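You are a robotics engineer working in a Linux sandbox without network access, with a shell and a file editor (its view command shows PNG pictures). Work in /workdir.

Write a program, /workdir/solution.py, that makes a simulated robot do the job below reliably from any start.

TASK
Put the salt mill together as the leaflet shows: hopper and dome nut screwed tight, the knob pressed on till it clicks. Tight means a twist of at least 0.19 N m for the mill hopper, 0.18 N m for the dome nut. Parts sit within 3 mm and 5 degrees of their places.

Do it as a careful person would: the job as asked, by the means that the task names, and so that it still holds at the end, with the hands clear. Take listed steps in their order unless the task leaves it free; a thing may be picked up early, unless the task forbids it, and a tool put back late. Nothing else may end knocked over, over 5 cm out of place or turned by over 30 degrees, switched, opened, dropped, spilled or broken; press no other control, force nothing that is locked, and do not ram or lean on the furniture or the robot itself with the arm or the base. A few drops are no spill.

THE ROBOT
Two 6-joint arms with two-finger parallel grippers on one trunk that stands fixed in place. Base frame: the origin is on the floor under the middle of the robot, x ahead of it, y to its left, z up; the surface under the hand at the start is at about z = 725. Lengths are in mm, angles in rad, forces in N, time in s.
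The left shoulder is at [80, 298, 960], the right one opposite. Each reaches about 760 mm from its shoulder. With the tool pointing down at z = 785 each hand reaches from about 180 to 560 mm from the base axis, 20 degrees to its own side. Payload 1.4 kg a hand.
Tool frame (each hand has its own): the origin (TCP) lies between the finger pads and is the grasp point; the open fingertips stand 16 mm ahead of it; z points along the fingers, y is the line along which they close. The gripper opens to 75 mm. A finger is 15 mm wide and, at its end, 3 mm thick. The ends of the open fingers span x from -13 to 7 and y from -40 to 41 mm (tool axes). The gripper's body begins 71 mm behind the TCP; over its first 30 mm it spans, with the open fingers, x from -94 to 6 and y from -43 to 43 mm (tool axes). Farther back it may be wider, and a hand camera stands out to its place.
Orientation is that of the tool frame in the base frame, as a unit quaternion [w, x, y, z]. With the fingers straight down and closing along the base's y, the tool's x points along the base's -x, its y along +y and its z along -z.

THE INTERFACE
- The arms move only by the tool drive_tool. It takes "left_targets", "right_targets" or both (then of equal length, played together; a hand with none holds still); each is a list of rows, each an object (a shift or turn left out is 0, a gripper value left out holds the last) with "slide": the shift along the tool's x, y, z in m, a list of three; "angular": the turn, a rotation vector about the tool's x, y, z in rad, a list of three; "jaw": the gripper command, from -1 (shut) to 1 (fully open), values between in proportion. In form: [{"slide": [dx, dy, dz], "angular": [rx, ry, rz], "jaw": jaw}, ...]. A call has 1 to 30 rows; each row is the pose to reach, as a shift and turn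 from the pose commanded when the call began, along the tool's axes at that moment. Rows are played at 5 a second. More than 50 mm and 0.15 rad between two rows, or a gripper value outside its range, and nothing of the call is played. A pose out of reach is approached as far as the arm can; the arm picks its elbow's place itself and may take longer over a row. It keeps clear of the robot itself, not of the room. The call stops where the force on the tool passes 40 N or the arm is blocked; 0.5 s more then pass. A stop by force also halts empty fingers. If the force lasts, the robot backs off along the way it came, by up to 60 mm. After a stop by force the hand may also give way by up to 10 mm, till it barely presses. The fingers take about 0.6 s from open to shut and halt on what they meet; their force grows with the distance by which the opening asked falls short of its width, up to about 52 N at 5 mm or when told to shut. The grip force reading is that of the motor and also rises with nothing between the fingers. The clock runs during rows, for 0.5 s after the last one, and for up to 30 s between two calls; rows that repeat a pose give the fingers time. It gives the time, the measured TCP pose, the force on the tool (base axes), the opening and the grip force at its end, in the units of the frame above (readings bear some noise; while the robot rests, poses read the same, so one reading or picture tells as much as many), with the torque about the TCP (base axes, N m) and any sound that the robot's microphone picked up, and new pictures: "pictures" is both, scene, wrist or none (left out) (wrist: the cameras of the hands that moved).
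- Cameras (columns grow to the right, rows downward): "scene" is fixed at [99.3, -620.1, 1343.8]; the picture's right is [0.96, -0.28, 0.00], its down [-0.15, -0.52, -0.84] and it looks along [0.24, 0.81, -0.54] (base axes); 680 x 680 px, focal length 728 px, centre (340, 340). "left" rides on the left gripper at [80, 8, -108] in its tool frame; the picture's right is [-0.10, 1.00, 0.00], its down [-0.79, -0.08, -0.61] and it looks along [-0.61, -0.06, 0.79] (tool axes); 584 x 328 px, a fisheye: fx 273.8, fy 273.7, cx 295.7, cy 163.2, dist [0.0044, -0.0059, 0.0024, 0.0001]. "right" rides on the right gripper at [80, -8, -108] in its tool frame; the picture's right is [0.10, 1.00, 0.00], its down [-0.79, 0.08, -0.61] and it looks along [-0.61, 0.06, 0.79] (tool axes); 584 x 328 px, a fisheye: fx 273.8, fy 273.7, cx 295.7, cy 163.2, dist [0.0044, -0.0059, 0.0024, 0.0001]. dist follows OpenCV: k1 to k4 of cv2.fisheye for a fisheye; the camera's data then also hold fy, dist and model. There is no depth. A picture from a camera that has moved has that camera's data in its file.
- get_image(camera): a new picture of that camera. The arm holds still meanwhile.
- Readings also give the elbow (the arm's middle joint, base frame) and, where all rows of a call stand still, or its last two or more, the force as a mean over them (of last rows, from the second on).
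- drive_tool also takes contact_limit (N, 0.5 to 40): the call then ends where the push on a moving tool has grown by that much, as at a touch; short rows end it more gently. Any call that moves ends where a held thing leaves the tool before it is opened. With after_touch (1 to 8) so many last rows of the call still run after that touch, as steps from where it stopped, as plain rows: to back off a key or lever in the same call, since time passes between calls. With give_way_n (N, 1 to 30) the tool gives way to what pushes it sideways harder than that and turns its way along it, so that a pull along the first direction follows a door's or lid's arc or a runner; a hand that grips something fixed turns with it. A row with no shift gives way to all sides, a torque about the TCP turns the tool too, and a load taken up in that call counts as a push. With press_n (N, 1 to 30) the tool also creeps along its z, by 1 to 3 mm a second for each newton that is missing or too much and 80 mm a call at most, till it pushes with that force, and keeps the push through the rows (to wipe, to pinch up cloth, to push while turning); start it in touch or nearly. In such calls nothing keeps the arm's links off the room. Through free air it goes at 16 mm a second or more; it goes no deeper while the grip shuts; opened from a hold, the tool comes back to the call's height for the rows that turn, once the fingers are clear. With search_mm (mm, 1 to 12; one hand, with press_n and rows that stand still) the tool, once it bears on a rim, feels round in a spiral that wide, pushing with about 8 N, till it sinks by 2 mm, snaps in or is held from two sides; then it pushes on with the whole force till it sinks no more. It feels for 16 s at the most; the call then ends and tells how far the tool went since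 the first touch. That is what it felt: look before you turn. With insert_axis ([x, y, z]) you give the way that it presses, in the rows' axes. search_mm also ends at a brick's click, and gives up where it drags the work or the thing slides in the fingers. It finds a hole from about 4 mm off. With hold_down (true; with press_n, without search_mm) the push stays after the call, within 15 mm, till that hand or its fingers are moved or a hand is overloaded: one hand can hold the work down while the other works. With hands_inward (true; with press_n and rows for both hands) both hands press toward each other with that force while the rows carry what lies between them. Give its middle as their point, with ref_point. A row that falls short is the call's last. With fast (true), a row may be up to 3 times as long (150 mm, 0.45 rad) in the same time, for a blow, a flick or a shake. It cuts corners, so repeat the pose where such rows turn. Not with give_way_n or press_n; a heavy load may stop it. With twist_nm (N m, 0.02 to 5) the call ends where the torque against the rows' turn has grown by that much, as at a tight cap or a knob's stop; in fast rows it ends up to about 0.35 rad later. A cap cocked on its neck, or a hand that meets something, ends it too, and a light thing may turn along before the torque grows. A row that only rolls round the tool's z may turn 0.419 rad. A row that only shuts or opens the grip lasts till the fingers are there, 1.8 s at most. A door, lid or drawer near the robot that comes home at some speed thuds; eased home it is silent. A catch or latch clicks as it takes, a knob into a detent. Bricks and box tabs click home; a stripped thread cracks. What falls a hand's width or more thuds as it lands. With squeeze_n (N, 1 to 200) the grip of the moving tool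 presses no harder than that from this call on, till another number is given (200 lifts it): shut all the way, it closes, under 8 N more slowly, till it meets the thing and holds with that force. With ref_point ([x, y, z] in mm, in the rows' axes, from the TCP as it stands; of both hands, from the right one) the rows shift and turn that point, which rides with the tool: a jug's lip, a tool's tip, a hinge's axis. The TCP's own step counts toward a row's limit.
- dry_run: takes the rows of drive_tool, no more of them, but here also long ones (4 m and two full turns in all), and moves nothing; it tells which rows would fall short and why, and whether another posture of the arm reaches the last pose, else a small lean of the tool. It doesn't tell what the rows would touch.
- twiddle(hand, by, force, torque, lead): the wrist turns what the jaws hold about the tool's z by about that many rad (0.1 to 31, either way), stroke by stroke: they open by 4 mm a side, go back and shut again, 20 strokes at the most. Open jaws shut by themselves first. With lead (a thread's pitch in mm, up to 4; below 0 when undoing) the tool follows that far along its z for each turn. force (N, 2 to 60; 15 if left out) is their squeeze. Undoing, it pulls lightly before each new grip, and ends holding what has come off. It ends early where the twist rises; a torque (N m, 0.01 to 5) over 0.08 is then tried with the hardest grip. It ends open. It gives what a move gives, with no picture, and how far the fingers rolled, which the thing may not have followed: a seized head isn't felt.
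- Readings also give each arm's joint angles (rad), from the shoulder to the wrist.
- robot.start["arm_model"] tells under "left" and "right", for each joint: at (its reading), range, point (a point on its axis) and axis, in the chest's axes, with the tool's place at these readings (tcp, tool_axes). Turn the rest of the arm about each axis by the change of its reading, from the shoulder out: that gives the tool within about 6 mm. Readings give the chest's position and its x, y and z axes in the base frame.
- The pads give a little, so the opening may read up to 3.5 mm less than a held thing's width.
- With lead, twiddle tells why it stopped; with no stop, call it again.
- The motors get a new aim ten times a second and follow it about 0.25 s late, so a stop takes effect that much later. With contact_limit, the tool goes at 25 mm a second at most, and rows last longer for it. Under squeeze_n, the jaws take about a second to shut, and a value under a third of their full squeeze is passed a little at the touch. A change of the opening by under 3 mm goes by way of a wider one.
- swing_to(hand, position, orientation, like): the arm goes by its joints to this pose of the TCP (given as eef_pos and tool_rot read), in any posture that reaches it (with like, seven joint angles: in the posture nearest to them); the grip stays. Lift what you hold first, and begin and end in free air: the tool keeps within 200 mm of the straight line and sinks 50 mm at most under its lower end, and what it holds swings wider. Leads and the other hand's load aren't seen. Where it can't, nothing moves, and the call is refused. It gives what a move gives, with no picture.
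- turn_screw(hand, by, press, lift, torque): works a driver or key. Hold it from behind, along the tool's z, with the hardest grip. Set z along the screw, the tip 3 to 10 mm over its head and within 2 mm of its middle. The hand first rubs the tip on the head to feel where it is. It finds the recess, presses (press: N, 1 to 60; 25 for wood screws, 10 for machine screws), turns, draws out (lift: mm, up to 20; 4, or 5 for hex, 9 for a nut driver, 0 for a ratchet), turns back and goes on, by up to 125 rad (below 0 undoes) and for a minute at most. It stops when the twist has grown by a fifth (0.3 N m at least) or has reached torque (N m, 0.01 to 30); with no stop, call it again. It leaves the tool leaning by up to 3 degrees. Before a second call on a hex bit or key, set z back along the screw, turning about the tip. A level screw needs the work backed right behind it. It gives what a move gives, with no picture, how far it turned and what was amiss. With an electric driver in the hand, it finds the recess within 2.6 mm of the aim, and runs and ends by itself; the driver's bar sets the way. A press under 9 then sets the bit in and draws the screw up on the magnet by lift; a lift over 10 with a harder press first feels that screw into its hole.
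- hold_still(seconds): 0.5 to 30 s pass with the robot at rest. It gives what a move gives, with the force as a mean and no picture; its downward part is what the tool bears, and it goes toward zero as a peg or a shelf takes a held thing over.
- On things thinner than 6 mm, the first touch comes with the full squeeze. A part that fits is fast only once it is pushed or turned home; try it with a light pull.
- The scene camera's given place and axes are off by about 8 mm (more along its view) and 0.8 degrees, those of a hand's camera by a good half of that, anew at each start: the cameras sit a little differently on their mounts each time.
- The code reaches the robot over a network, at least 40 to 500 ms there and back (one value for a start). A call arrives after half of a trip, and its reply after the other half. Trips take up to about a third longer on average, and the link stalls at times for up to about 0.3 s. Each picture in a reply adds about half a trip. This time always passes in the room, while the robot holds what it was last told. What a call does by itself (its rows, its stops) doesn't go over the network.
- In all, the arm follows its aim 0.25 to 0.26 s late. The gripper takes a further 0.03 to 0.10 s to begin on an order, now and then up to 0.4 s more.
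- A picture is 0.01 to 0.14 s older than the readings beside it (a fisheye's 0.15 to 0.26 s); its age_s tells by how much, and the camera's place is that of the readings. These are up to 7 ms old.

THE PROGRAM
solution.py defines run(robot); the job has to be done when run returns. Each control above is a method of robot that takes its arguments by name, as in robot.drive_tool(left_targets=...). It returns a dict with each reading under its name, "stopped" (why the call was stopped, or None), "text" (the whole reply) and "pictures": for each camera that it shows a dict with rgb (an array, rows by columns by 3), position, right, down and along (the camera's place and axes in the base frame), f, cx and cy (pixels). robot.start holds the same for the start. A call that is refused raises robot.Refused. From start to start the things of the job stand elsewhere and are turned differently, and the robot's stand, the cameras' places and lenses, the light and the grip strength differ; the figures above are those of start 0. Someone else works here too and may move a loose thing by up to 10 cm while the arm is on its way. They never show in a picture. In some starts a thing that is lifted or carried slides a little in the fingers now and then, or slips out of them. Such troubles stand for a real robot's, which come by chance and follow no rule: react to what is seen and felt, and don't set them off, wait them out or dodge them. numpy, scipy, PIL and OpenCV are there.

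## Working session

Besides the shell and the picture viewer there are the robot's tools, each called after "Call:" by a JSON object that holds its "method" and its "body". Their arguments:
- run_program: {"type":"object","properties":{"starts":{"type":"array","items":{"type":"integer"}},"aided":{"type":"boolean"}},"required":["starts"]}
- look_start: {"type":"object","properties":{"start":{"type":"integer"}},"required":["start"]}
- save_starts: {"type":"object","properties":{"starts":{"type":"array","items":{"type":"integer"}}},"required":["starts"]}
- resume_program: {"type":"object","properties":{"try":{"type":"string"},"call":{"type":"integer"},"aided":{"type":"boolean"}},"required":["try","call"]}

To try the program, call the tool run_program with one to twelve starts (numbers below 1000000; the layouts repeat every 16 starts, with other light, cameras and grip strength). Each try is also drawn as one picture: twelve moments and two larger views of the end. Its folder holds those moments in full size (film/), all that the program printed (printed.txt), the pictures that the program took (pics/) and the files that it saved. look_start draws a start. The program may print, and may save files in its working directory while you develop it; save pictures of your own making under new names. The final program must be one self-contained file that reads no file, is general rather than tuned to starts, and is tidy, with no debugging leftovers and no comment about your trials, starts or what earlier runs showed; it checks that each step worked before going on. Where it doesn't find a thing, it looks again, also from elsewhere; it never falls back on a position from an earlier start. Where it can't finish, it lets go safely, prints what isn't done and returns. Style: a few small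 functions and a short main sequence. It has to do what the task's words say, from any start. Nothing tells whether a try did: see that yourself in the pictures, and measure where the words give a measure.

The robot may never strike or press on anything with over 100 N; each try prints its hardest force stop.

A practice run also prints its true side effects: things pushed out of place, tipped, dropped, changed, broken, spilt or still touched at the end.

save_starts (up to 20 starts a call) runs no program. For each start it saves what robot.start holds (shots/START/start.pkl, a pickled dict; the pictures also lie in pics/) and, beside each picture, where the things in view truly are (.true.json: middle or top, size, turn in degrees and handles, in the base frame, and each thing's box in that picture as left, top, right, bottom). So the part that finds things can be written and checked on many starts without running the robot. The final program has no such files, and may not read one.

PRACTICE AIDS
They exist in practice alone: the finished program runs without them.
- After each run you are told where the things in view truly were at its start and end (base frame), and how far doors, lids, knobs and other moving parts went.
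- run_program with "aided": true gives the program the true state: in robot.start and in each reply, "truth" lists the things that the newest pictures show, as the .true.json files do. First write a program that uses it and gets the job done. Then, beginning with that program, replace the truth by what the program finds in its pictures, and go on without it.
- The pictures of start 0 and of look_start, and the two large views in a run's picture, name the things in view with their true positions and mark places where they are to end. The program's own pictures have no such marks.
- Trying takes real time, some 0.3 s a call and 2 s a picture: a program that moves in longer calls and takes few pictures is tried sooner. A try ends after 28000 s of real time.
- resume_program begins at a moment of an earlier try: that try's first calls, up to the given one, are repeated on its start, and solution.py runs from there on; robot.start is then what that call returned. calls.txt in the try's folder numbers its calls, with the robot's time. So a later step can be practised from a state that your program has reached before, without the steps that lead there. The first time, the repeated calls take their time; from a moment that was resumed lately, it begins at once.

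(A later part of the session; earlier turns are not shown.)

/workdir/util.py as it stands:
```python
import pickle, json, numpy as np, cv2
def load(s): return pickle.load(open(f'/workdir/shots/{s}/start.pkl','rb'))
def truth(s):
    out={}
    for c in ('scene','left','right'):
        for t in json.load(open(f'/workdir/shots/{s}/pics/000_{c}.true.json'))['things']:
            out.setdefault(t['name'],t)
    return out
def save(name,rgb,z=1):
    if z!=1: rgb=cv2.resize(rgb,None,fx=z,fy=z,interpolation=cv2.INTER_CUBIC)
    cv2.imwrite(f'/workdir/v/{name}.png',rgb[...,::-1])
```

View /workdir/v/sc0.png

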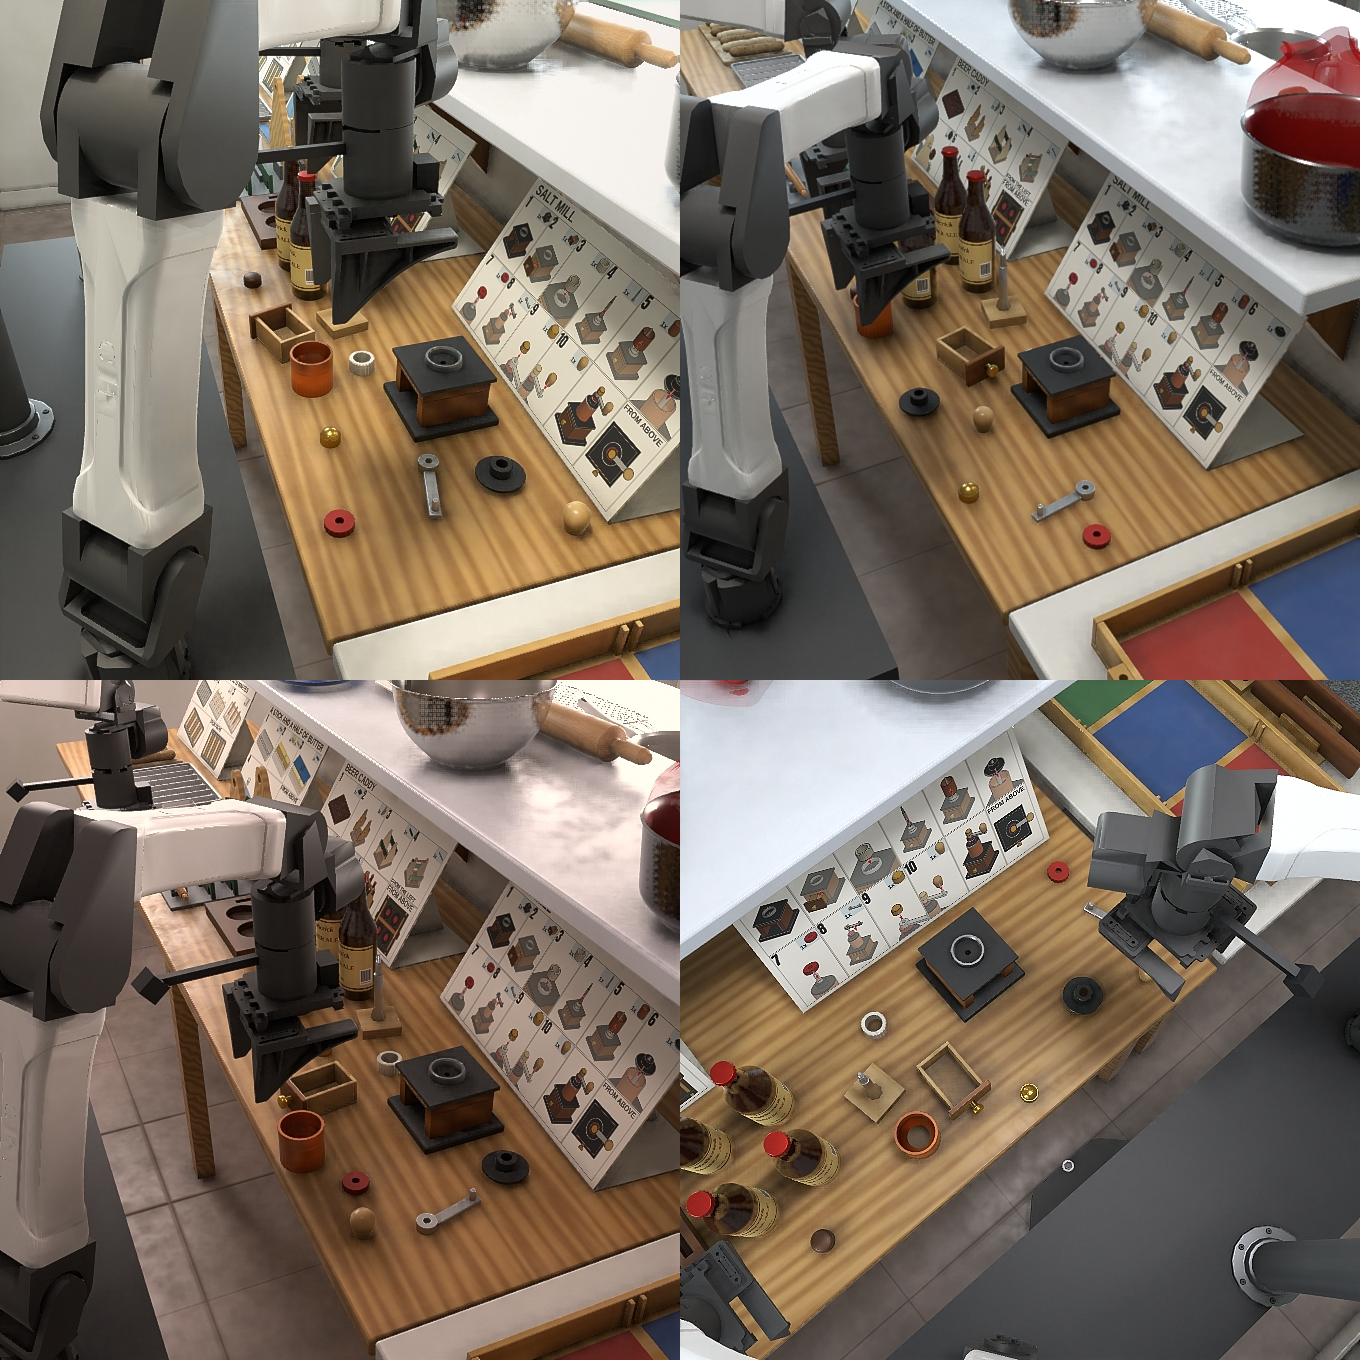

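View /workdir/v/sc2.png

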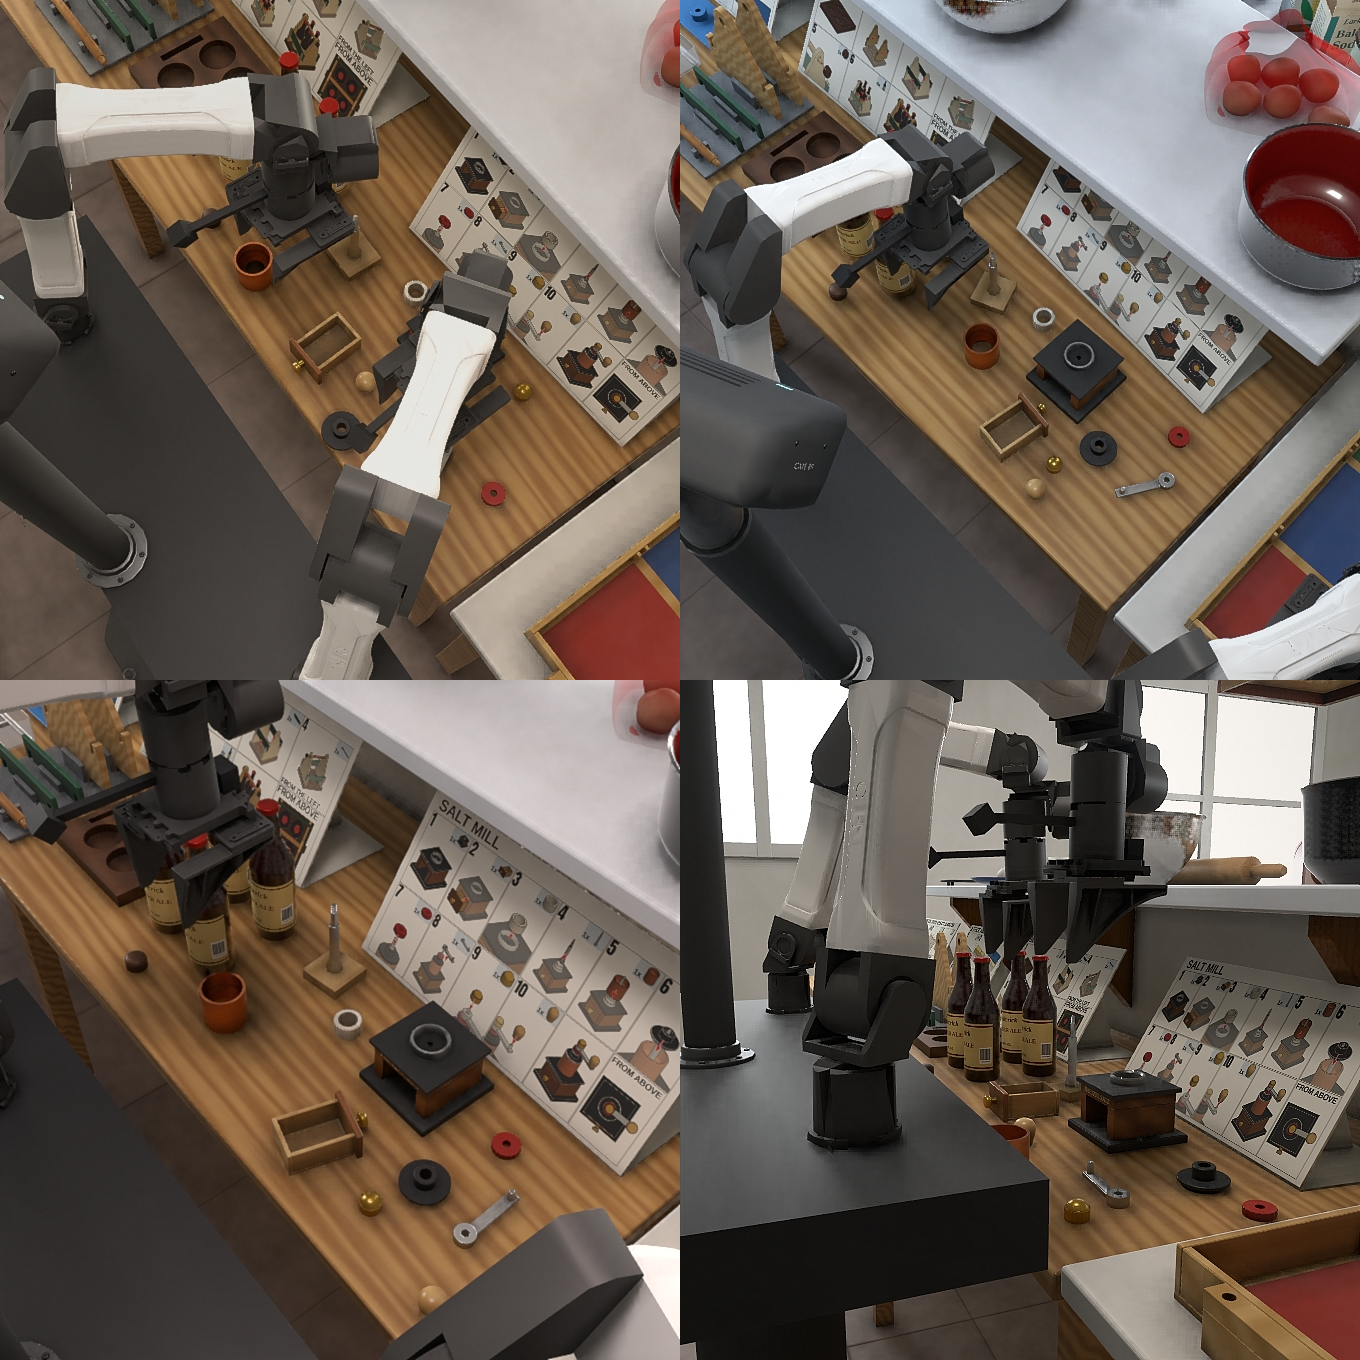

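```bash
cd /workdir; python3 -c "
from util import *
im=load(10)['pictures']['scene']['rgb']
save('leaf10',im[100:510,350:680],3.5)
im=load(3)['pictures']['scene']['rgb']
save('leaf3',im[30:340,50:390],4)
"
```

```text
(no output)
```

View /workdir/v/leaf10.png

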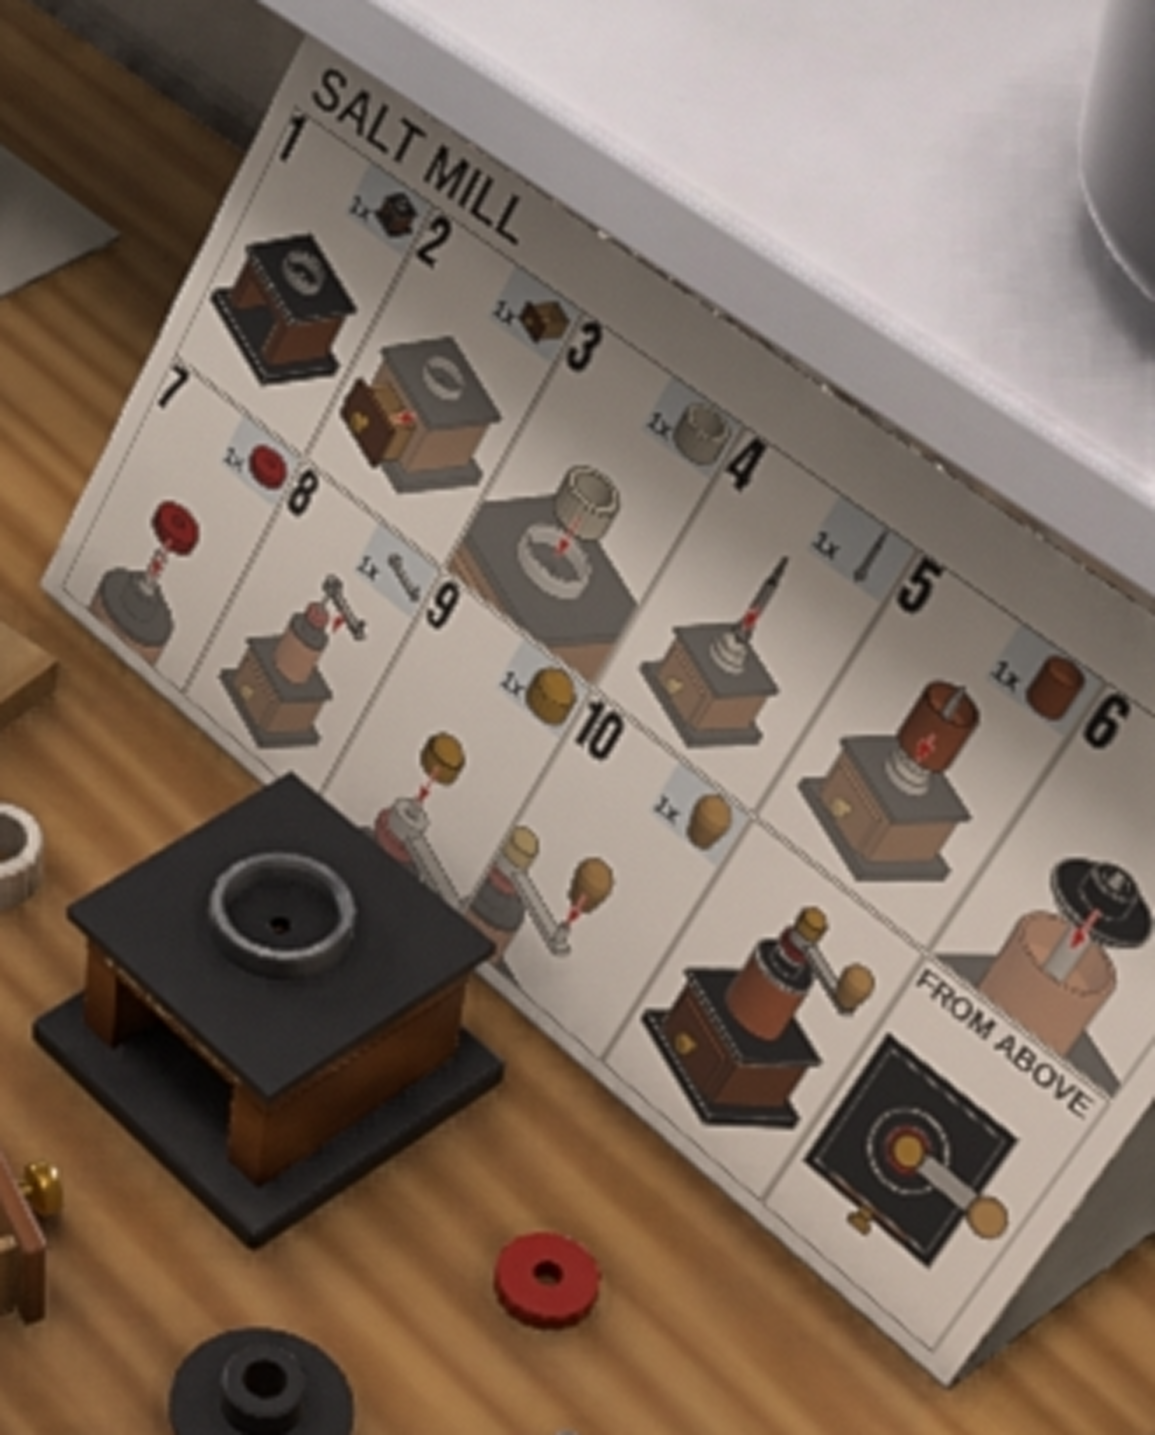

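Call:
{"method": "look_start", "body": {"start": 10}}

```text
time_s: 0.0
left_eef_pos: [287.0, 273.1, 1021.1]
left_tool_rot: [-0.001, 0.001, 1.0, 0.003]
left_force: [-0.3, 0.1, 0.2]
left_torque: [0.03, -0.01, 0.0]
left_grip_width: 74.9
left_grasp_force: 0.1
left_joint angles: [0.103, 0.012, 0.0, 1.649, 1.482, 1.576, 0.101]
left_elbow: [84.0, 299.7, 1223.7]
right_eef_pos: [297.7, -398.8, 965.8]
right_tool_rot: [-0.009, 0.005, 1.0, 0.0]
right_force: [0.0, -0.1, 0.4]
right_torque: [0.0, -0.01, -0.02]
right_grip_width: 75.1
right_grasp_force: 0.0
right_joint angles: [-0.335, 0.117, 0.0, 1.761, 1.279, 1.576, -0.325]
right_elbow: [107.8, -318.3, 1219.9]
chest position: [-0.0, 0.0, 960.0]
chest axes: [[1.0, 0.0, 0.0], [0.0, 1.0, 0.0], [0.0, 0.0, 1.0]]
pictures: runs/002_start10/pics/000_scene.png, runs/002_start10/pics/000_right.png, runs/002_start10/pics/000_left.png
```

View /workdir/runs/002_start10/pics/000_scene.png

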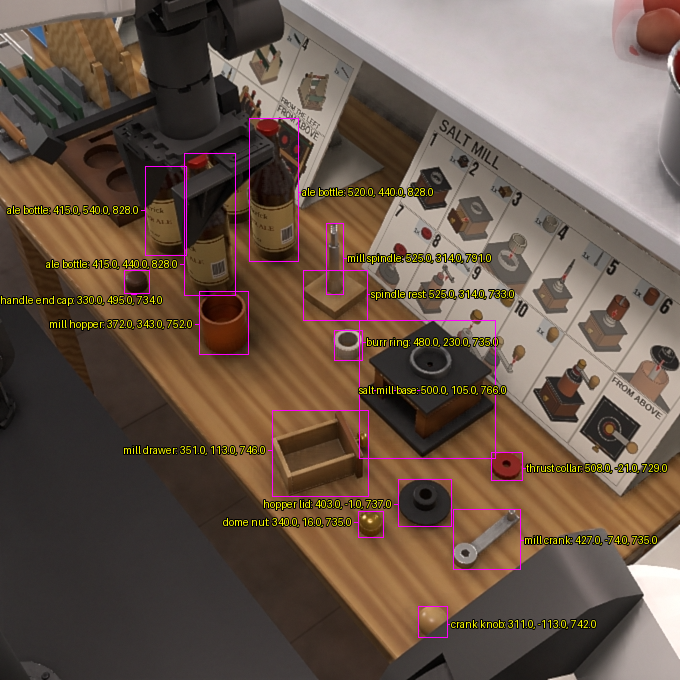

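```bash
cd /workdir; python3 -c "
from util import *
ims=[]
for s in (1,2,6,8,12,15):
    p=load(s)['pictures']
    ims.append(np.hstack([p['right']['rgb'],p['left']['rgb']]))
save('wr',np.vstack(ims[:4]))
"; ls runs/*; ls pics
```

```text
pics
```

View /workdir/v/wr.png

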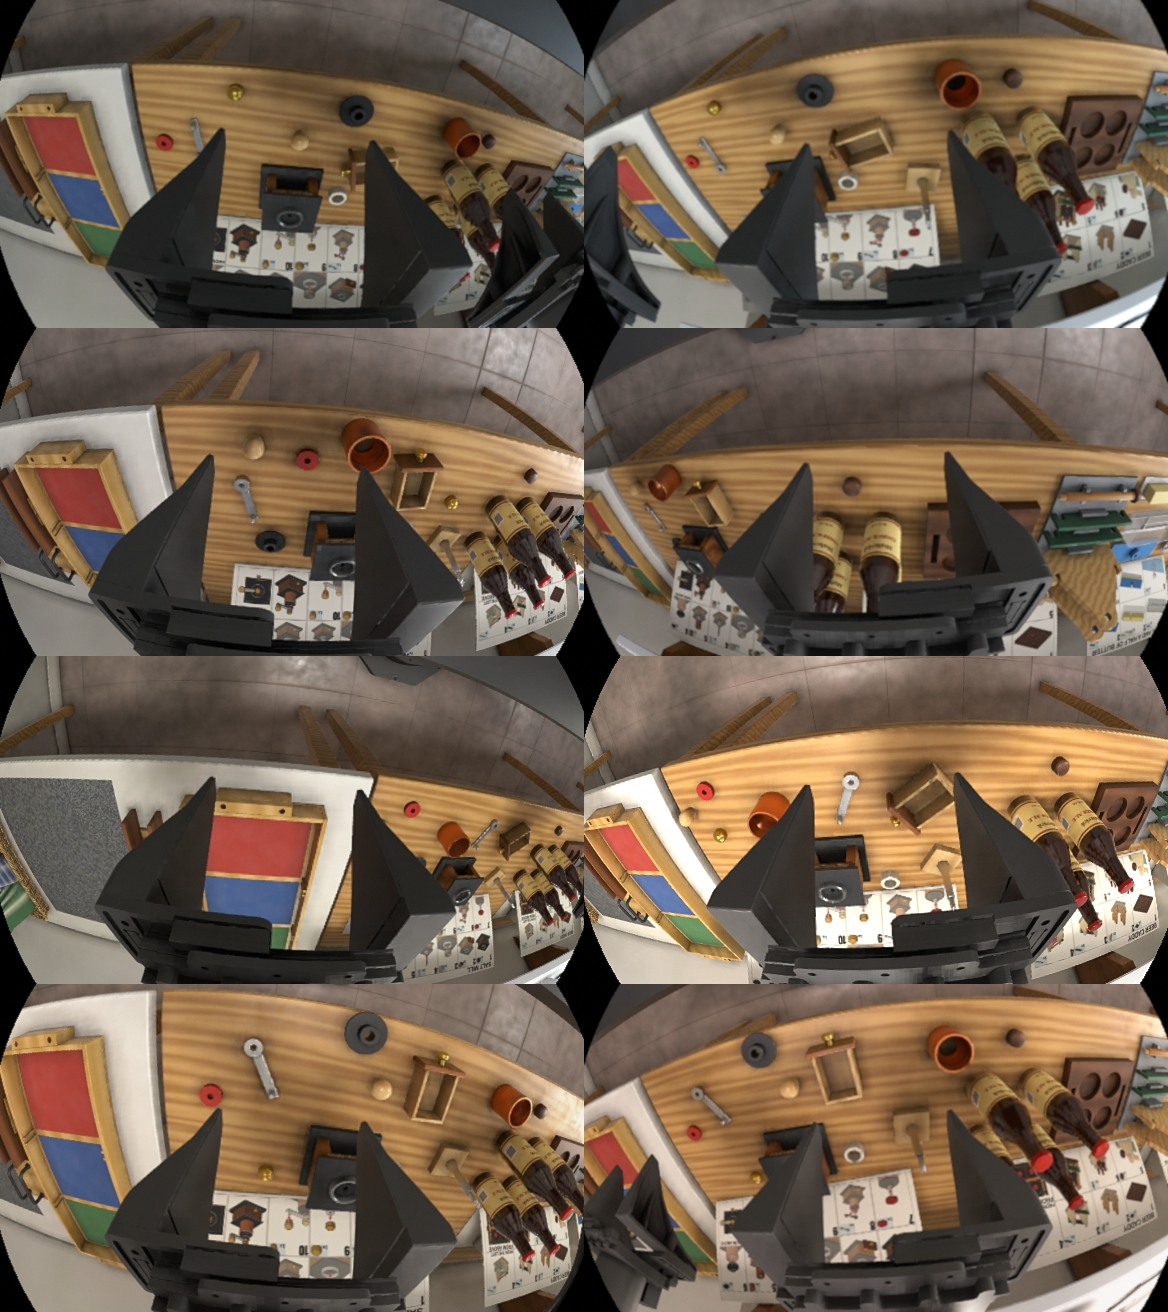

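```bash
cd /workdir; cat > lib0.py <<'E'
import pickle, time
import numpy as np, cv2
from scipy.spatial.transform import Rotation as Rot
np.set_printoptions(precision=2, suppress=True, linewidth=200)
def quat_R(q): return Rot.from_quat([q[1],q[2],q[3],q[0]]).as_matrix()
def R_quat(R):
    q=Rot.from_matrix(R).as_quat(); return [float(q[3]),float(q[0]),float(q[1]),float(q[2])]
def rv(R): return Rot.from_matrix(R).as_rotvec()
def ex(v): return Rot.from_rotvec(v).as_matrix()
DOWN=np.diag([-1.,1,-1])
def ori(yaw=0,pitch=0,roll=0):
    # yaw about base z (deg); pitch>0: fingers point forward
    return ex([0,0,np.radians(yaw)])@ex([0,-np.radians(pitch),0])@ex([np.radians(roll),0,0])@DOWN
LOG=[]
class Arm:
    def __init__(s,robot,side):
        s.robot=robot; s.side=side; s.take(robot.start); s.cp=s.p.copy(); s.cR=s.R.copy()
    def take(s,r):
        s.r=r; s.p=np.array(r[s.side+'_eef_pos'],float); s.R=quat_R(r[s.side+'_tool_rot'])
        s.q=np.array(r[s.side+'_joint angles']); s.F=np.array(r[s.side+'_force']); s.w=r[s.side+'_grip_width']
    def rows(s,p,R,step=30,ang=0.12,jaw=None,n=None):
        d=s.cR.T@(np.array(p,float)-s.cp); a=rv(s.cR.T@R)
        n=n or int(max(1,np.ceil(np.linalg.norm(d)/step),np.ceil(np.linalg.norm(a)/ang)))
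        out=[]
        for i in range(1,n+1):
            row={'slide':(d*i/n/1000).tolist(),'angular':(a*i/n).tolist()}
            if jaw is not None: row['jaw']=jaw
            out.append(row)
        return out
    def go(s,p,R=None,step=30,ang=0.12,jaw=None,hold=0,n=None,tag='',**kw):
        R=s.cR if R is None else R
        rows=s.rows(p,R,step,ang,jaw,n); rows+= [rows[-1]]*hold
        r=s.robot.drive_tool(**{s.side+'_targets':rows},**kw)
        s.take(r); s.cp=np.array(p,float); s.cR=R.copy()
        print(s.side,tag,'t',r['time_s'],'cmd',s.cp,'err',s.p-s.cp,np.degrees(rv(s.R@R.T)),'F',s.F,'w',s.w,'stop',r['stopped'])
        return r
    def snap(s,tag=''):
        r=s.robot.get_image(camera=s.side)
        LOG.append(dict(tag=tag,side=s.side,pic=r['pictures'][s.side],p=s.p,R=s.R,q=s.q,w=s.w,truth=r.get('truth'),cp=s.cp,cR=s.cR))
        return r
def dump(robot):
    pickle.dump(dict(log=LOG,start=robot.start),open('log.pkl','wb'))
E
cat > e1.py <<'E'
def run(robot):
    R=Arm(robot,'right'); L=Arm(robot,'left')
    print(robot.start.keys()); print(robot.start['truth'])
    r=R.go([300,-75,950],ori(0,0),pictures='wrist'); print(r['text']); print(r.keys())
    r=R.snap('a'); print(r['text']); print(r.keys())
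    r=robot.dry_run(right_targets=R.rows([700,0,900],ori(0,0),n=3)); print(r['text']); print({k:v for k,v in r.items() if k!='text'})
    for tag,p,o in [('collar',[266,-101,760],ori(0,0)),('up',[300,-90,830],ori(0,0)),('crank',[390,-79,770],ori(0,0)),('lid',[475,-87,775],ori(0,0)),
        ('knob',[505,-179,785],ori(0,0)),('up',[450,-100,880],ori(0,0)),('base',[470,55,830],ori(0,0)),('base',[480,55,830],ori(0,-25)),('up',[400,55,880],ori(0,0)),('nut',[300,32,770],ori(0,0)),
        ('up',[350,0,880],ori(0,0)),('leaf',[520,-100,900],ori(0,30)),('leaf',[520,0,900],ori(0,30)),('leaf',[520,100,900],ori(0,30)),('back',[300,-200,950],ori(0,0))]:
        R.go(p,o,hold=2,tag=tag); R.snap(tag)
    for tag,p,o in [('up',[300,200,950],ori(0,0)),('hopper',[320,149,810],ori(0,0)),('burr',[390,165,800],ori(0,0)),('burr',[385,165,765],ori(0,0)),('up',[300,200,900],ori(0,0)),('drawer',[287,265,810],ori(0,0)),('up',[300,260,900],ori(0,0)),('spindle',[386,281,875],ori(0,0)),('up',[300,260,950],ori(0,0))]:
        L.go(p,o,hold=2,tag=tag); L.snap(tag)
    dump(robot)
E
cat lib0.py e1.py > solution.py
```

```text
(no output)
```

Call:
{"method": "run_program", "body": {"starts": [0], "aided": true}}

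```text
start 0: the program ran to its end; ended at 59 s after 51 calls; force stops 1, the hardest at 40 N; side effects: none; picture: runs/003_start0/film.png
truly, at the start (base frame, mm): mill drawer middle [287.0, 265.0, 746.0], turned -164.0 degrees; burr ring middle [379.0, 165.0, 735.0], turned -90.0 degrees; mill spindle middle [386.0, 281.0, 791.0], turned -80.0 degrees; hopper lid middle [465.0, -87.0, 737.0], turned -145.0 degrees; thrust collar middle [266.0, -101.0, 729.0], turned 71.0 degrees; mill crank middle [382.0, -79.0, 735.0], turned -107.0 degrees; mill hopper middle [303.0, 149.0, 752.0], turned 112.0 degrees; dome nut middle [294.0, 32.0, 735.0], turned -20.0 degrees; crank knob middle [505.0, -179.0, 742.0], turned -73.0 degrees; ale bottle middle [365.0, 390.0, 828.0], turned -104.0 degrees; ale bottle middle [470.0, 390.0, 828.0], turned -95.0 degrees; spindle rest middle [386.0, 281.0, 733.0], turned -80.0 degrees; ale bottle middle [365.0, 490.0, 828.0], turned -82.0 degrees; ale bottle middle [470.0, 490.0, 828.0], turned -70.0 degrees; handle end cap middle [280.0, 445.0, 734.0], turned -90.0 degrees; salt mill base middle [450.0, 55.0, 766.0], turned -90.0 degrees
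truly, at the end (base frame, mm): mill drawer middle [287.0, 265.0, 746.0], turned -164.0 degrees; burr ring middle [379.0, 165.0, 735.0], turned -90.0 degrees; mill spindle middle [386.0, 281.0, 791.0], turned -80.0 degrees; hopper lid middle [465.0, -87.0, 737.0], turned -145.0 degrees; thrust collar middle [266.0, -101.0, 729.0], turned 71.0 degrees; mill crank middle [334.0, -32.0, 735.0], turned -97.0 degrees; mill hopper middle [303.0, 149.0, 752.0], turned 112.0 degrees; dome nut middle [294.0, 32.0, 735.0], turned -20.0 degrees; crank knob middle [505.0, -179.0, 742.0], turned -73.0 degrees; ale bottle middle [365.0, 390.0, 828.0], turned -104.0 degrees; spindle rest middle [386.0, 281.0, 733.0], turned -80.0 degrees; ale bottle middle [470.0, 390.0, 828.0], turned -95.0 degrees; ale bottle middle [365.0, 490.0, 828.0], turned -82.0 degrees; handle end cap middle [280.0, 445.0, 734.0], turned -90.0 degrees; ale bottle middle [470.0, 490.0, 828.0], turned -70.0 degrees; salt mill base middle [450.0, 55.0, 766.0], turned -90.0 degrees
[  -6.6 -178.8  -17.6] [-0.34  0.8   0.34] F [-2.7 -0.8 -0.4] w 75.1 stop stopped in row 3 (right hand): the arm was blocked (forearm on something outside); the commanded pose is now the measured one
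right base t 18.6 cmd [480.  55. 830.] err [ -32.1 -186.8  -14.4] [ -2.17 -20.3   -0.23] F [-9.6 -3.7 -0.7] w 75.1 stop stopped in row 2 (right hand): the arm was blocked (forearm on something outside); the commanded pose is now the measured one
right up t 20.9 cmd [400.  55. 880.] err [ -44.  -185.2  -50.1] [ -2.3  -18.64   0.69] F [ 5.1  3.  -1.5] w 75.1 stop None
right nut t 23.2 cmd [300.  32. 770.] err [  11.3 -185.5  -22. ] [ -2.3  -18.64   0.35] F [-1.7 -2.8  1.5] w 75.1 stop stopped in row 6 (right hand): the force on the tool passed its limit at 40 N (the readings are from after the stop); the commanded pose is now the measured one
right up t 25.7 cmd [350.   0. 880.] err [ -29.2 -180.   -16.5] [ -3.57 -17.6    0.23] F [-0.1  0.5 -2.9] w 75.1 stop None
right leaf t 28.6 cmd [ 520. -100.  900.] err [ -47.6 -177.8   44.4] [ -2.82 -16.82  -0.16] F [-6.   0.7 -0.8] w 75.1 stop None
right leaf t 30.9 cmd [520.   0. 900.] err [ -43.  -176.6   43.1] [ -2.17 -18.41   1.44] F [-4.9 -2.3 -0.8] w 75.1 stop None
right leaf t 33.2 cmd [520. 100. 900.] err [ -42.1 -175.4   38. ] [ -2.03 -18.41   1.36] F [-3.7 -3.3 -0.4] w 75.1 stop None
right back t 37.3 cmd [ 300. -200.  950.] err [ -41.3 -179.2  -17.7] [ -3.57 -18.41  -0.12] F [ 3.7 -1.5  1. ] w 75.1 stop None
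left up t 39.6 cmd [300. 200. 950.] err [ 0.6 -0.2 -2.9] [ 0.23  0.8  -0.34] F [ 5.7 -1.8  1. ] w 75.2 stop None
left hopper t 42.3 cmd [320. 149. 810.] err [5.3 1.1 5.3] [-0.46 -0.8  -0.11] F [-1.   0.4  2.2] w 75.2 stop None
left burr t 44.4 cmd [390. 165. 800.] err [-2.6 -1.8  4.7] [-0.34 -0.8   0.34] F [-7.   0.9  1.2] w 75.2 stop None
left burr t 46.3 cmd [385. 165. 765.] err [ 3.8 -2.5  8. ] [-0.34 -0.92  0.34] F [-0.1 -0.3  2.3] w 75.2 stop None
left up t 49.0 cmd [300. 200. 900.] err [ 5.5 -4.4  1.9] [-0.23 -0.57  0.34] F [ 3.5 -2.1  1.6] w 75.2 stop None
left drawer t 51.3 cmd [287. 265. 810.] err [ 2.1 -1.3  4.7] [ 0.   -0.69  0.46] F [ 0.8 -0.7  1.4] w 75.2 stop None
left up t 53.6 cmd [300. 260. 900.] err [-2.5  2.  -6.5] [0.34 1.15 0.34] F [ 0.2 -0.3 -3. ] w 75.2 stop None
left spindle t 55.9 cmd [386. 281. 875.] err [-0.7 -1.7  1.9] [ 0.11 -0.57  0.34] F [-5.6 -0.4  0.4] w 75.2 stop None
left up t 58.2 cmd [300. 260. 950.] err [4.9 2.5 2. ] [ 0.   -0.57  0.  ] F [4.4 1.5 1.3] w 75.2 stop None
```

```bash
cd /workdir; ls runs/003_start0 runs/003_start0/film; cut -c1-900 runs/003_start0/printed.txt | head -90; head -20 runs/003_start0/calls.txt; ls
```

```text
runs/003_start0:
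calls.txt
film
film.png
log.pkl
pics
printed.txt
solution.py

runs/003_start0/film:
00_0s.png
01_7s.png
02_14s.png
03_19s.png
04_26s.png
05_31s.png
06_31s.png
07_37s.png
08_43s.png
09_49s.png
10_56s.png
11_59s.png
dict_keys(['stopped', 'text', 'time_s', 'left_eef_pos', 'left_tool_rot', 'left_force', 'left_torque', 'left_grip_width', 'left_grasp_force', 'left_joint angles', 'left_elbow', 'right_eef_pos', 'right_tool_rot', 'right_force', 'right_torque', 'right_grip_width', 'right_grasp_force', 'right_joint angles', 'right_elbow', 'chest position', 'chest axes', 'truth', 'pictures', 'arm_model'])
[{'name': 'mill drawer', 'centre': [287.0, 265.0, 746.0], 'size': [70.0, 103.0, 42.0], 'yaw': -164.0, 'tilt': 0, 'foot_top_z': [725.0, 767.0]}, {'name': 'burr ring', 'centre': [379.0, 165.0, 735.0], 'size': [36.0, 36.0, 20.0], 'yaw': -90.0, 'tilt': 0, 'foot_top_z': [725.0, 745.0]}, {'name': 'mill spindle', 'centre': [386.0, 281.0, 791.0], 'size': [24.0, 24.0, 121.0], 'yaw': -80.0, 'tilt': 0, 'foot_top_z': [731.0, 852.0]}, {'name': 'hopper lid', 'centre': [465.0, -87.0, 737.0], 'size': [58.0, 58.0, 24.0], 'yaw': -145.0, 'tilt': 0, 'foot_top_z': [725.0, 749.0]}, {'name': 'thrust collar', 'centre': [266.0, -101.0, 729.0], 'size': [34.0, 34.0, 9.0], 'yaw': 71.0, 'tilt': 0, 'foot_top_z': [725.0, 734.0]}, {'name': 'mill crank', 'centre': [382.0, -79.0, 735.0], 'size': [90.0, 25.0, 20.0], 'yaw': -107.0, 'tilt': 0, 'foot_top_z': [725.0, 745.0]}, {'name': 'mill hopper', 'centre': [303.0, 149.0, 7
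right  t 1.3 cmd [300. -75. 950.] err [-3.7  0.3  7.7] [ 0.69  0.   -0.46] F [-0.4  1.1  2.3] w 75.1 stop None
time_s: 1.3
left_eef_pos: [335.7, 274.7, 1006.2]
left_tool_rot: [0.001, 0.001, 1.0, 0.002]
left_force: [0.5, 0.5, -0.3]
left_torque: [-0.01, -0.01, 0.0]
left_grip_width: 75.2
left_grasp_force: 0.2
left_joint angles: [0.08, 0.188, 0.0, 1.513, 1.438, 1.574, 0.079]
left_elbow: [126.3, 296.4, 1219.0]
right_eef_pos: [296.3, -74.7, 957.7]
right_tool_rot: [0.0, 0.004, 1.0, 0.006]
right_force: [-0.4, 1.1, 2.3]
right_torque: [0.01, 0.07, -0.05]
right_grip_width: 75.1
right_grasp_force: 0.0
right_joint angles: [0.672, 0.332, 0.0, 1.527, 1.278, 1.562, 0.681]
right_elbow: [143.7, -234.5, 1209.7]
right joints allow a turn about the tool's z of: [1.396, -2.793]
chest position: [-0.1, 0.0, 960.1]
chest axes: [[1.0, 0.0, 0.0], [0.0, 1.0, 0.0], [0.0, 0.0, 1.0]]
dict_keys(['stopped', 'text', 'time_s', 'left_eef_pos', 'left_tool_rot', 'left_force', 'left_torque', 'left_grip_width', 'left_grasp_force', 'left_joint angles', 'left_elbow', 'right_eef_pos', 'right_tool_rot', 'right_force', 'right_torque', 'right_grip_width', 'right_grasp_force', 'right_joint angles', 'right_elbow', "right joints allow a turn about the tool's z of", 'chest position', 'chest axes', 'truth', 'pictures'])
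taken
dict_keys(['stopped', 'text', 'taken', 'truth', 'pictures'])
right hand would fall short: row 1, 2, 3 (row 1: joint 4 at its end (1 is at the shoulder); short by 12.0 mm and 0.0 rad; no clear posture reaches the last pose from here)
{'stopped': None, 'right hand would fall short': 'row 1, 2, 3 (row 1: joint 4 at its end (1 is at the shoulder); short by 12.0 mm and 0.0 rad; no clear posture reaches the last pose from here)', 'truth': [{'name': 'mill drawer', 'centre': [287.0, 265.0, 746.0], 'size': [70.0, 103.0, 42.0], 'yaw': -164.0, 'tilt': 0, 'foot_top_z': [725.0, 767.0]}, {'name': 'burr ring', 'centre': [379.0, 165.0, 735.0], 'size': [36.0, 36.0, 20.0], 'yaw': -90.0, 'tilt': 0, 'foot_top_z': [725.0, 745.0]}, {'name': 'mill spindle', 'centre': [386.0, 281.0, 791.0], 'size': [24.0, 24.0, 121.0], 'yaw': -80.0, 'tilt': 0, 'foot_top_z': [731.0, 852.0]}, {'name': 'hopper lid', 'centre': [465.0, -87.0, 737.0], 'size': [58.0, 58.0, 24.0], 'yaw': -145.0, 'tilt': 0, 'foot_top_z': [725.0, 749.0]}, {'name': 'thrust collar', 'centre': [266.0, -101.0, 729.0], 'size': [34.0, 34.0, 9.0], 'yaw': 71.0, 'tilt': 0, 'foot_top_z': [725
right collar t 4.6 cmd [ 266. -101.  760.] err [-0.7  3.   4.3] [ 0.92 -0.23 -0.34] F [-0.6  0.2  2.1] w 75.1 stop None
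right up t 6.7 cmd [300. -90. 830.] err [-6.7 -0.8 -4.5] [ 0.    0.92 -0.34] F [ 0.   0.4 -2.5] w 75.1 stop None
right crank t 9.0 cmd [390. -79. 770.] err [-3.   4.6  3.3] [ 0.92 -0.57 -0.34] F [-5.8 -3.4  1.8] w 75.1 stop None
right lid t 11.4 cmd [475. -87. 775.] err [5.5 9.4 6.2] [ 1.83 -2.98 -1.03] F [6.7 2.4 1.5] w 75.1 stop stopped in row 5 (right hand): the arm was blocked (forearm on something outside); the commanded pose is now the measured one
right knob t 13.7 cmd [ 505. -179.  785.] err [-24.  76.  -4.] [ 1.38 -2.18  7.57] F [-4.1 15.  -1.1] w 75.1 stop None
right up t 15.6 cmd [ 450. -100.  880.] err [ 14.  -25.4 -66.6] [0.23 0.69 0.23] F [-1.8 -0.2 -0.6] w 75.1 stop stopped in row 5 (right hand): the arm was blocked; the commanded pose is now the measured one
right base t 17.1 cmd [470.  55. 830.] err [  -6.6 -178.8  -17.6] [-0.34  0.8   0.34] F [-2.7 -0.8 -0.4] w 75.1 stop stopped in row 3 (right hand): the arm was blocked (forearm on something outside); the commanded pose is now the measured one
right base t 18.6 cmd [480.  55. 830.] err [ -32.1 -186.8  -14.4] [ -2.17 -20.3   -0.23] F [-9.6 -3.7 -0.7] w 75.1 stop stopped in row 2 (right hand): the arm was blocked (forearm on something outside); the commanded pose is now the measured one
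right up t 20.9 cmd [400.  55. 880.] err [ -44.  -185.2  -50.1] [ -2.3  -18.64   0.69] F [ 5.1  3.  -1.5] w 75.1 stop None
right nut t 23.2 cmd [300.  32. 770.] err [  11.3 -185.5  -22. ] [ -2.3  -18.64   0.35] F [-1.7 -2.8  1.5] w 75.1 stop stopped in row 6 (right hand): the force on the tool passed its limit at 40 N (the readings are from after the stop); the commanded pose is now the measured one
right up t 25.7 cmd [350.   0. 880.] err [ -29.2 -180.   -16.5] [ -3.57 -17.6    0.23] F [-0.1  0.5 -2.9] w 75.1 stop None
right leaf t 28.6 cmd [ 520. -100.  900.] err [ -47.6 -177.8   44.4] [ -2.82 -16.82  -0.16] F [-6.   0.7 -0.8] w 75.1 stop None
right leaf t 30.9 cmd [520.   0. 900.] err [ -43.  -176.6   43.1] [ -2.17 -18.41   1.44] F [-4.9 -2.3 -0.8] w 75.1 stop None
right leaf t 33.2 cmd [520. 100. 900.] err [ -42.1 -175.4   38. ] [ -2.03 -18.41   1.36] F [-3.7 -3.3 -0.4] w 75.1 stop None
right back t 37.3 cmd [ 300. -200.  950.] err [ -41.3 -179.2  -17.7] [ -3.57 -18.41  -0.12] F [ 3.7 -1.5  1. ] w 75.1 stop None
left up t 39.6 cmd [300. 200. 950.] err [ 0.6 -0.2 -2.9] [ 0.23  0.8  -0.34] F [ 5.7 -1.8  1. ] w 75.2 stop None
left hopper t 42.3 cmd [320. 149. 810.] err [5.3 1.1 5.3] [-0.46 -0.8  -0.11] F [-1.   0.4  2.2] w 75.2 stop None
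left burr t 44.4 cmd [390. 165. 800.] err [-2.6 -1.8  4.7] [-0.34 -0.8   0.34] F [-7.   0.9  1.2] w 75.2 stop None
left burr t 46.3 cmd [385. 165. 765.] err [ 3.8 -2.5  8. ] [-0.34 -0.92  0.34] F [-0.1 -0.3  2.3] w 75.2 stop None
left up t 49.0 cmd [300. 200. 900.] err [ 5.5 -4.4  1.9] [-0.23 -0.57  0.34] F [ 3.5 -2.1  1.6] w 75.2 stop None
left drawer t 51.3 cmd [287. 265. 810.] err [ 2.1 -1.3  4.7] [ 0.   -0.69  0.46] F [ 0.8 -0.7  1.4] w 75.2 stop None
left up t 53.6 cmd [300. 260. 900.] err [-2.5  2.  -6.5] [0.34 1.15 0.34] F [ 0.2 -0.3 -3. ] w 75.2 stop None
left spindle t 55.9 cmd [386. 281. 875.] err [-0.7 -1.7  1.9] [ 0.11 -0.57  0.34] F [-5.6 -0.4  0.4] w 75.2 stop None
left up t 58.2 cmd [300. 260. 950.] err [4.9 2.5 2. ] [ 0.   -0.57  0.  ] F [4.4 1.5 1.3] w 75.2 stop None
1 1.3 s drive_tool
2 1.7 s get_image
3 2.0 s dry_run
4 4.6 s drive_tool
5 4.8 s get_image
6 6.7 s drive_tool
7 6.9 s get_image
8 9.0 s drive_tool
9 9.2 s get_image
10 11.4 s drive_tool
11 11.6 s get_image
12 13.7 s drive_tool
13 13.9 s get_image
14 15.6 s drive_tool
15 15.8 s get_image
16 17.1 s drive_tool
17 17.4 s get_image
18 18.6 s drive_tool
19 18.8 s get_image
20 20.9 s drive_tool
e1.py
lib0.py
pics
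runs
shots
solution.py
start0
util.py
v
```

View /workdir/runs/003_start0/film.png

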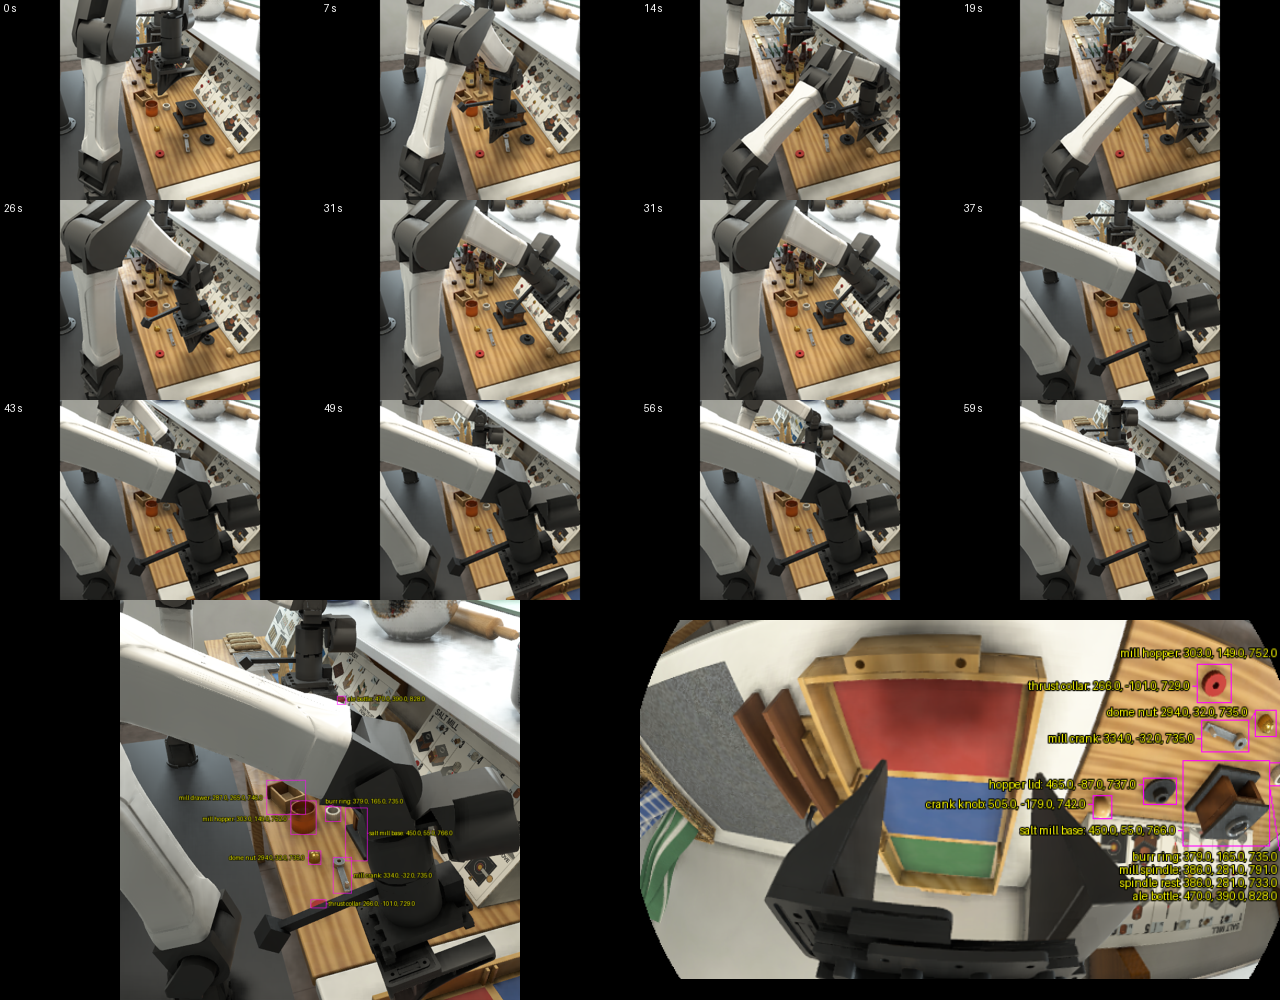

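```bash
cd /workdir; python3 -c "
from util import *
d=pickle.load(open('runs/003_start0/log.pkl','rb'))['log']
for i,e in enumerate(d): print(i,e['tag'],e['side'],e['p'])
sel=[1,3,4,17,19,21,23,20]
ims=[d[i]['pic']['rgb'] for i in sel]
save('a',np.vstack([np.hstack(ims[i:i+2]) for i in range(0,8,2)]),1.3)
"
```

```text
0 a right [296.3 -74.7 957.7]
1 collar right [265.3 -98.  764.3]
2 up right [293.3 -90.8 825.5]
3 crank right [387.  -74.4 773.3]
4 lid right [480.5 -77.6 781.2]
5 knob right [ 481. -103.  781.]
6 up right [ 464.  -125.4  813.4]
7 base right [ 463.4 -123.8  812.4]
8 base right [ 447.9 -131.8  815.6]
9 up right [ 356.  -130.2  829.9]
10 nut right [ 311.3 -153.5  748. ]
11 up right [ 320.8 -180.   863.5]
12 leaf right [ 472.4 -277.8  944.4]
13 leaf right [ 477.  -176.6  943.1]
14 leaf right [477.9 -75.4 938. ]
15 back right [ 258.7 -379.2  932.3]
16 up left [300.6 199.8 947.1]
17 hopper left [325.3 150.1 815.3]
18 burr left [387.4 163.2 804.7]
19 burr left [388.8 162.5 773. ]
20 up left [305.5 195.6 901.9]
21 drawer left [289.1 263.7 814.7]
22 up left [297.5 262.  893.5]
23 spindle left [385.3 279.3 876.9]
24 up left [304.9 262.5 952. ]
```

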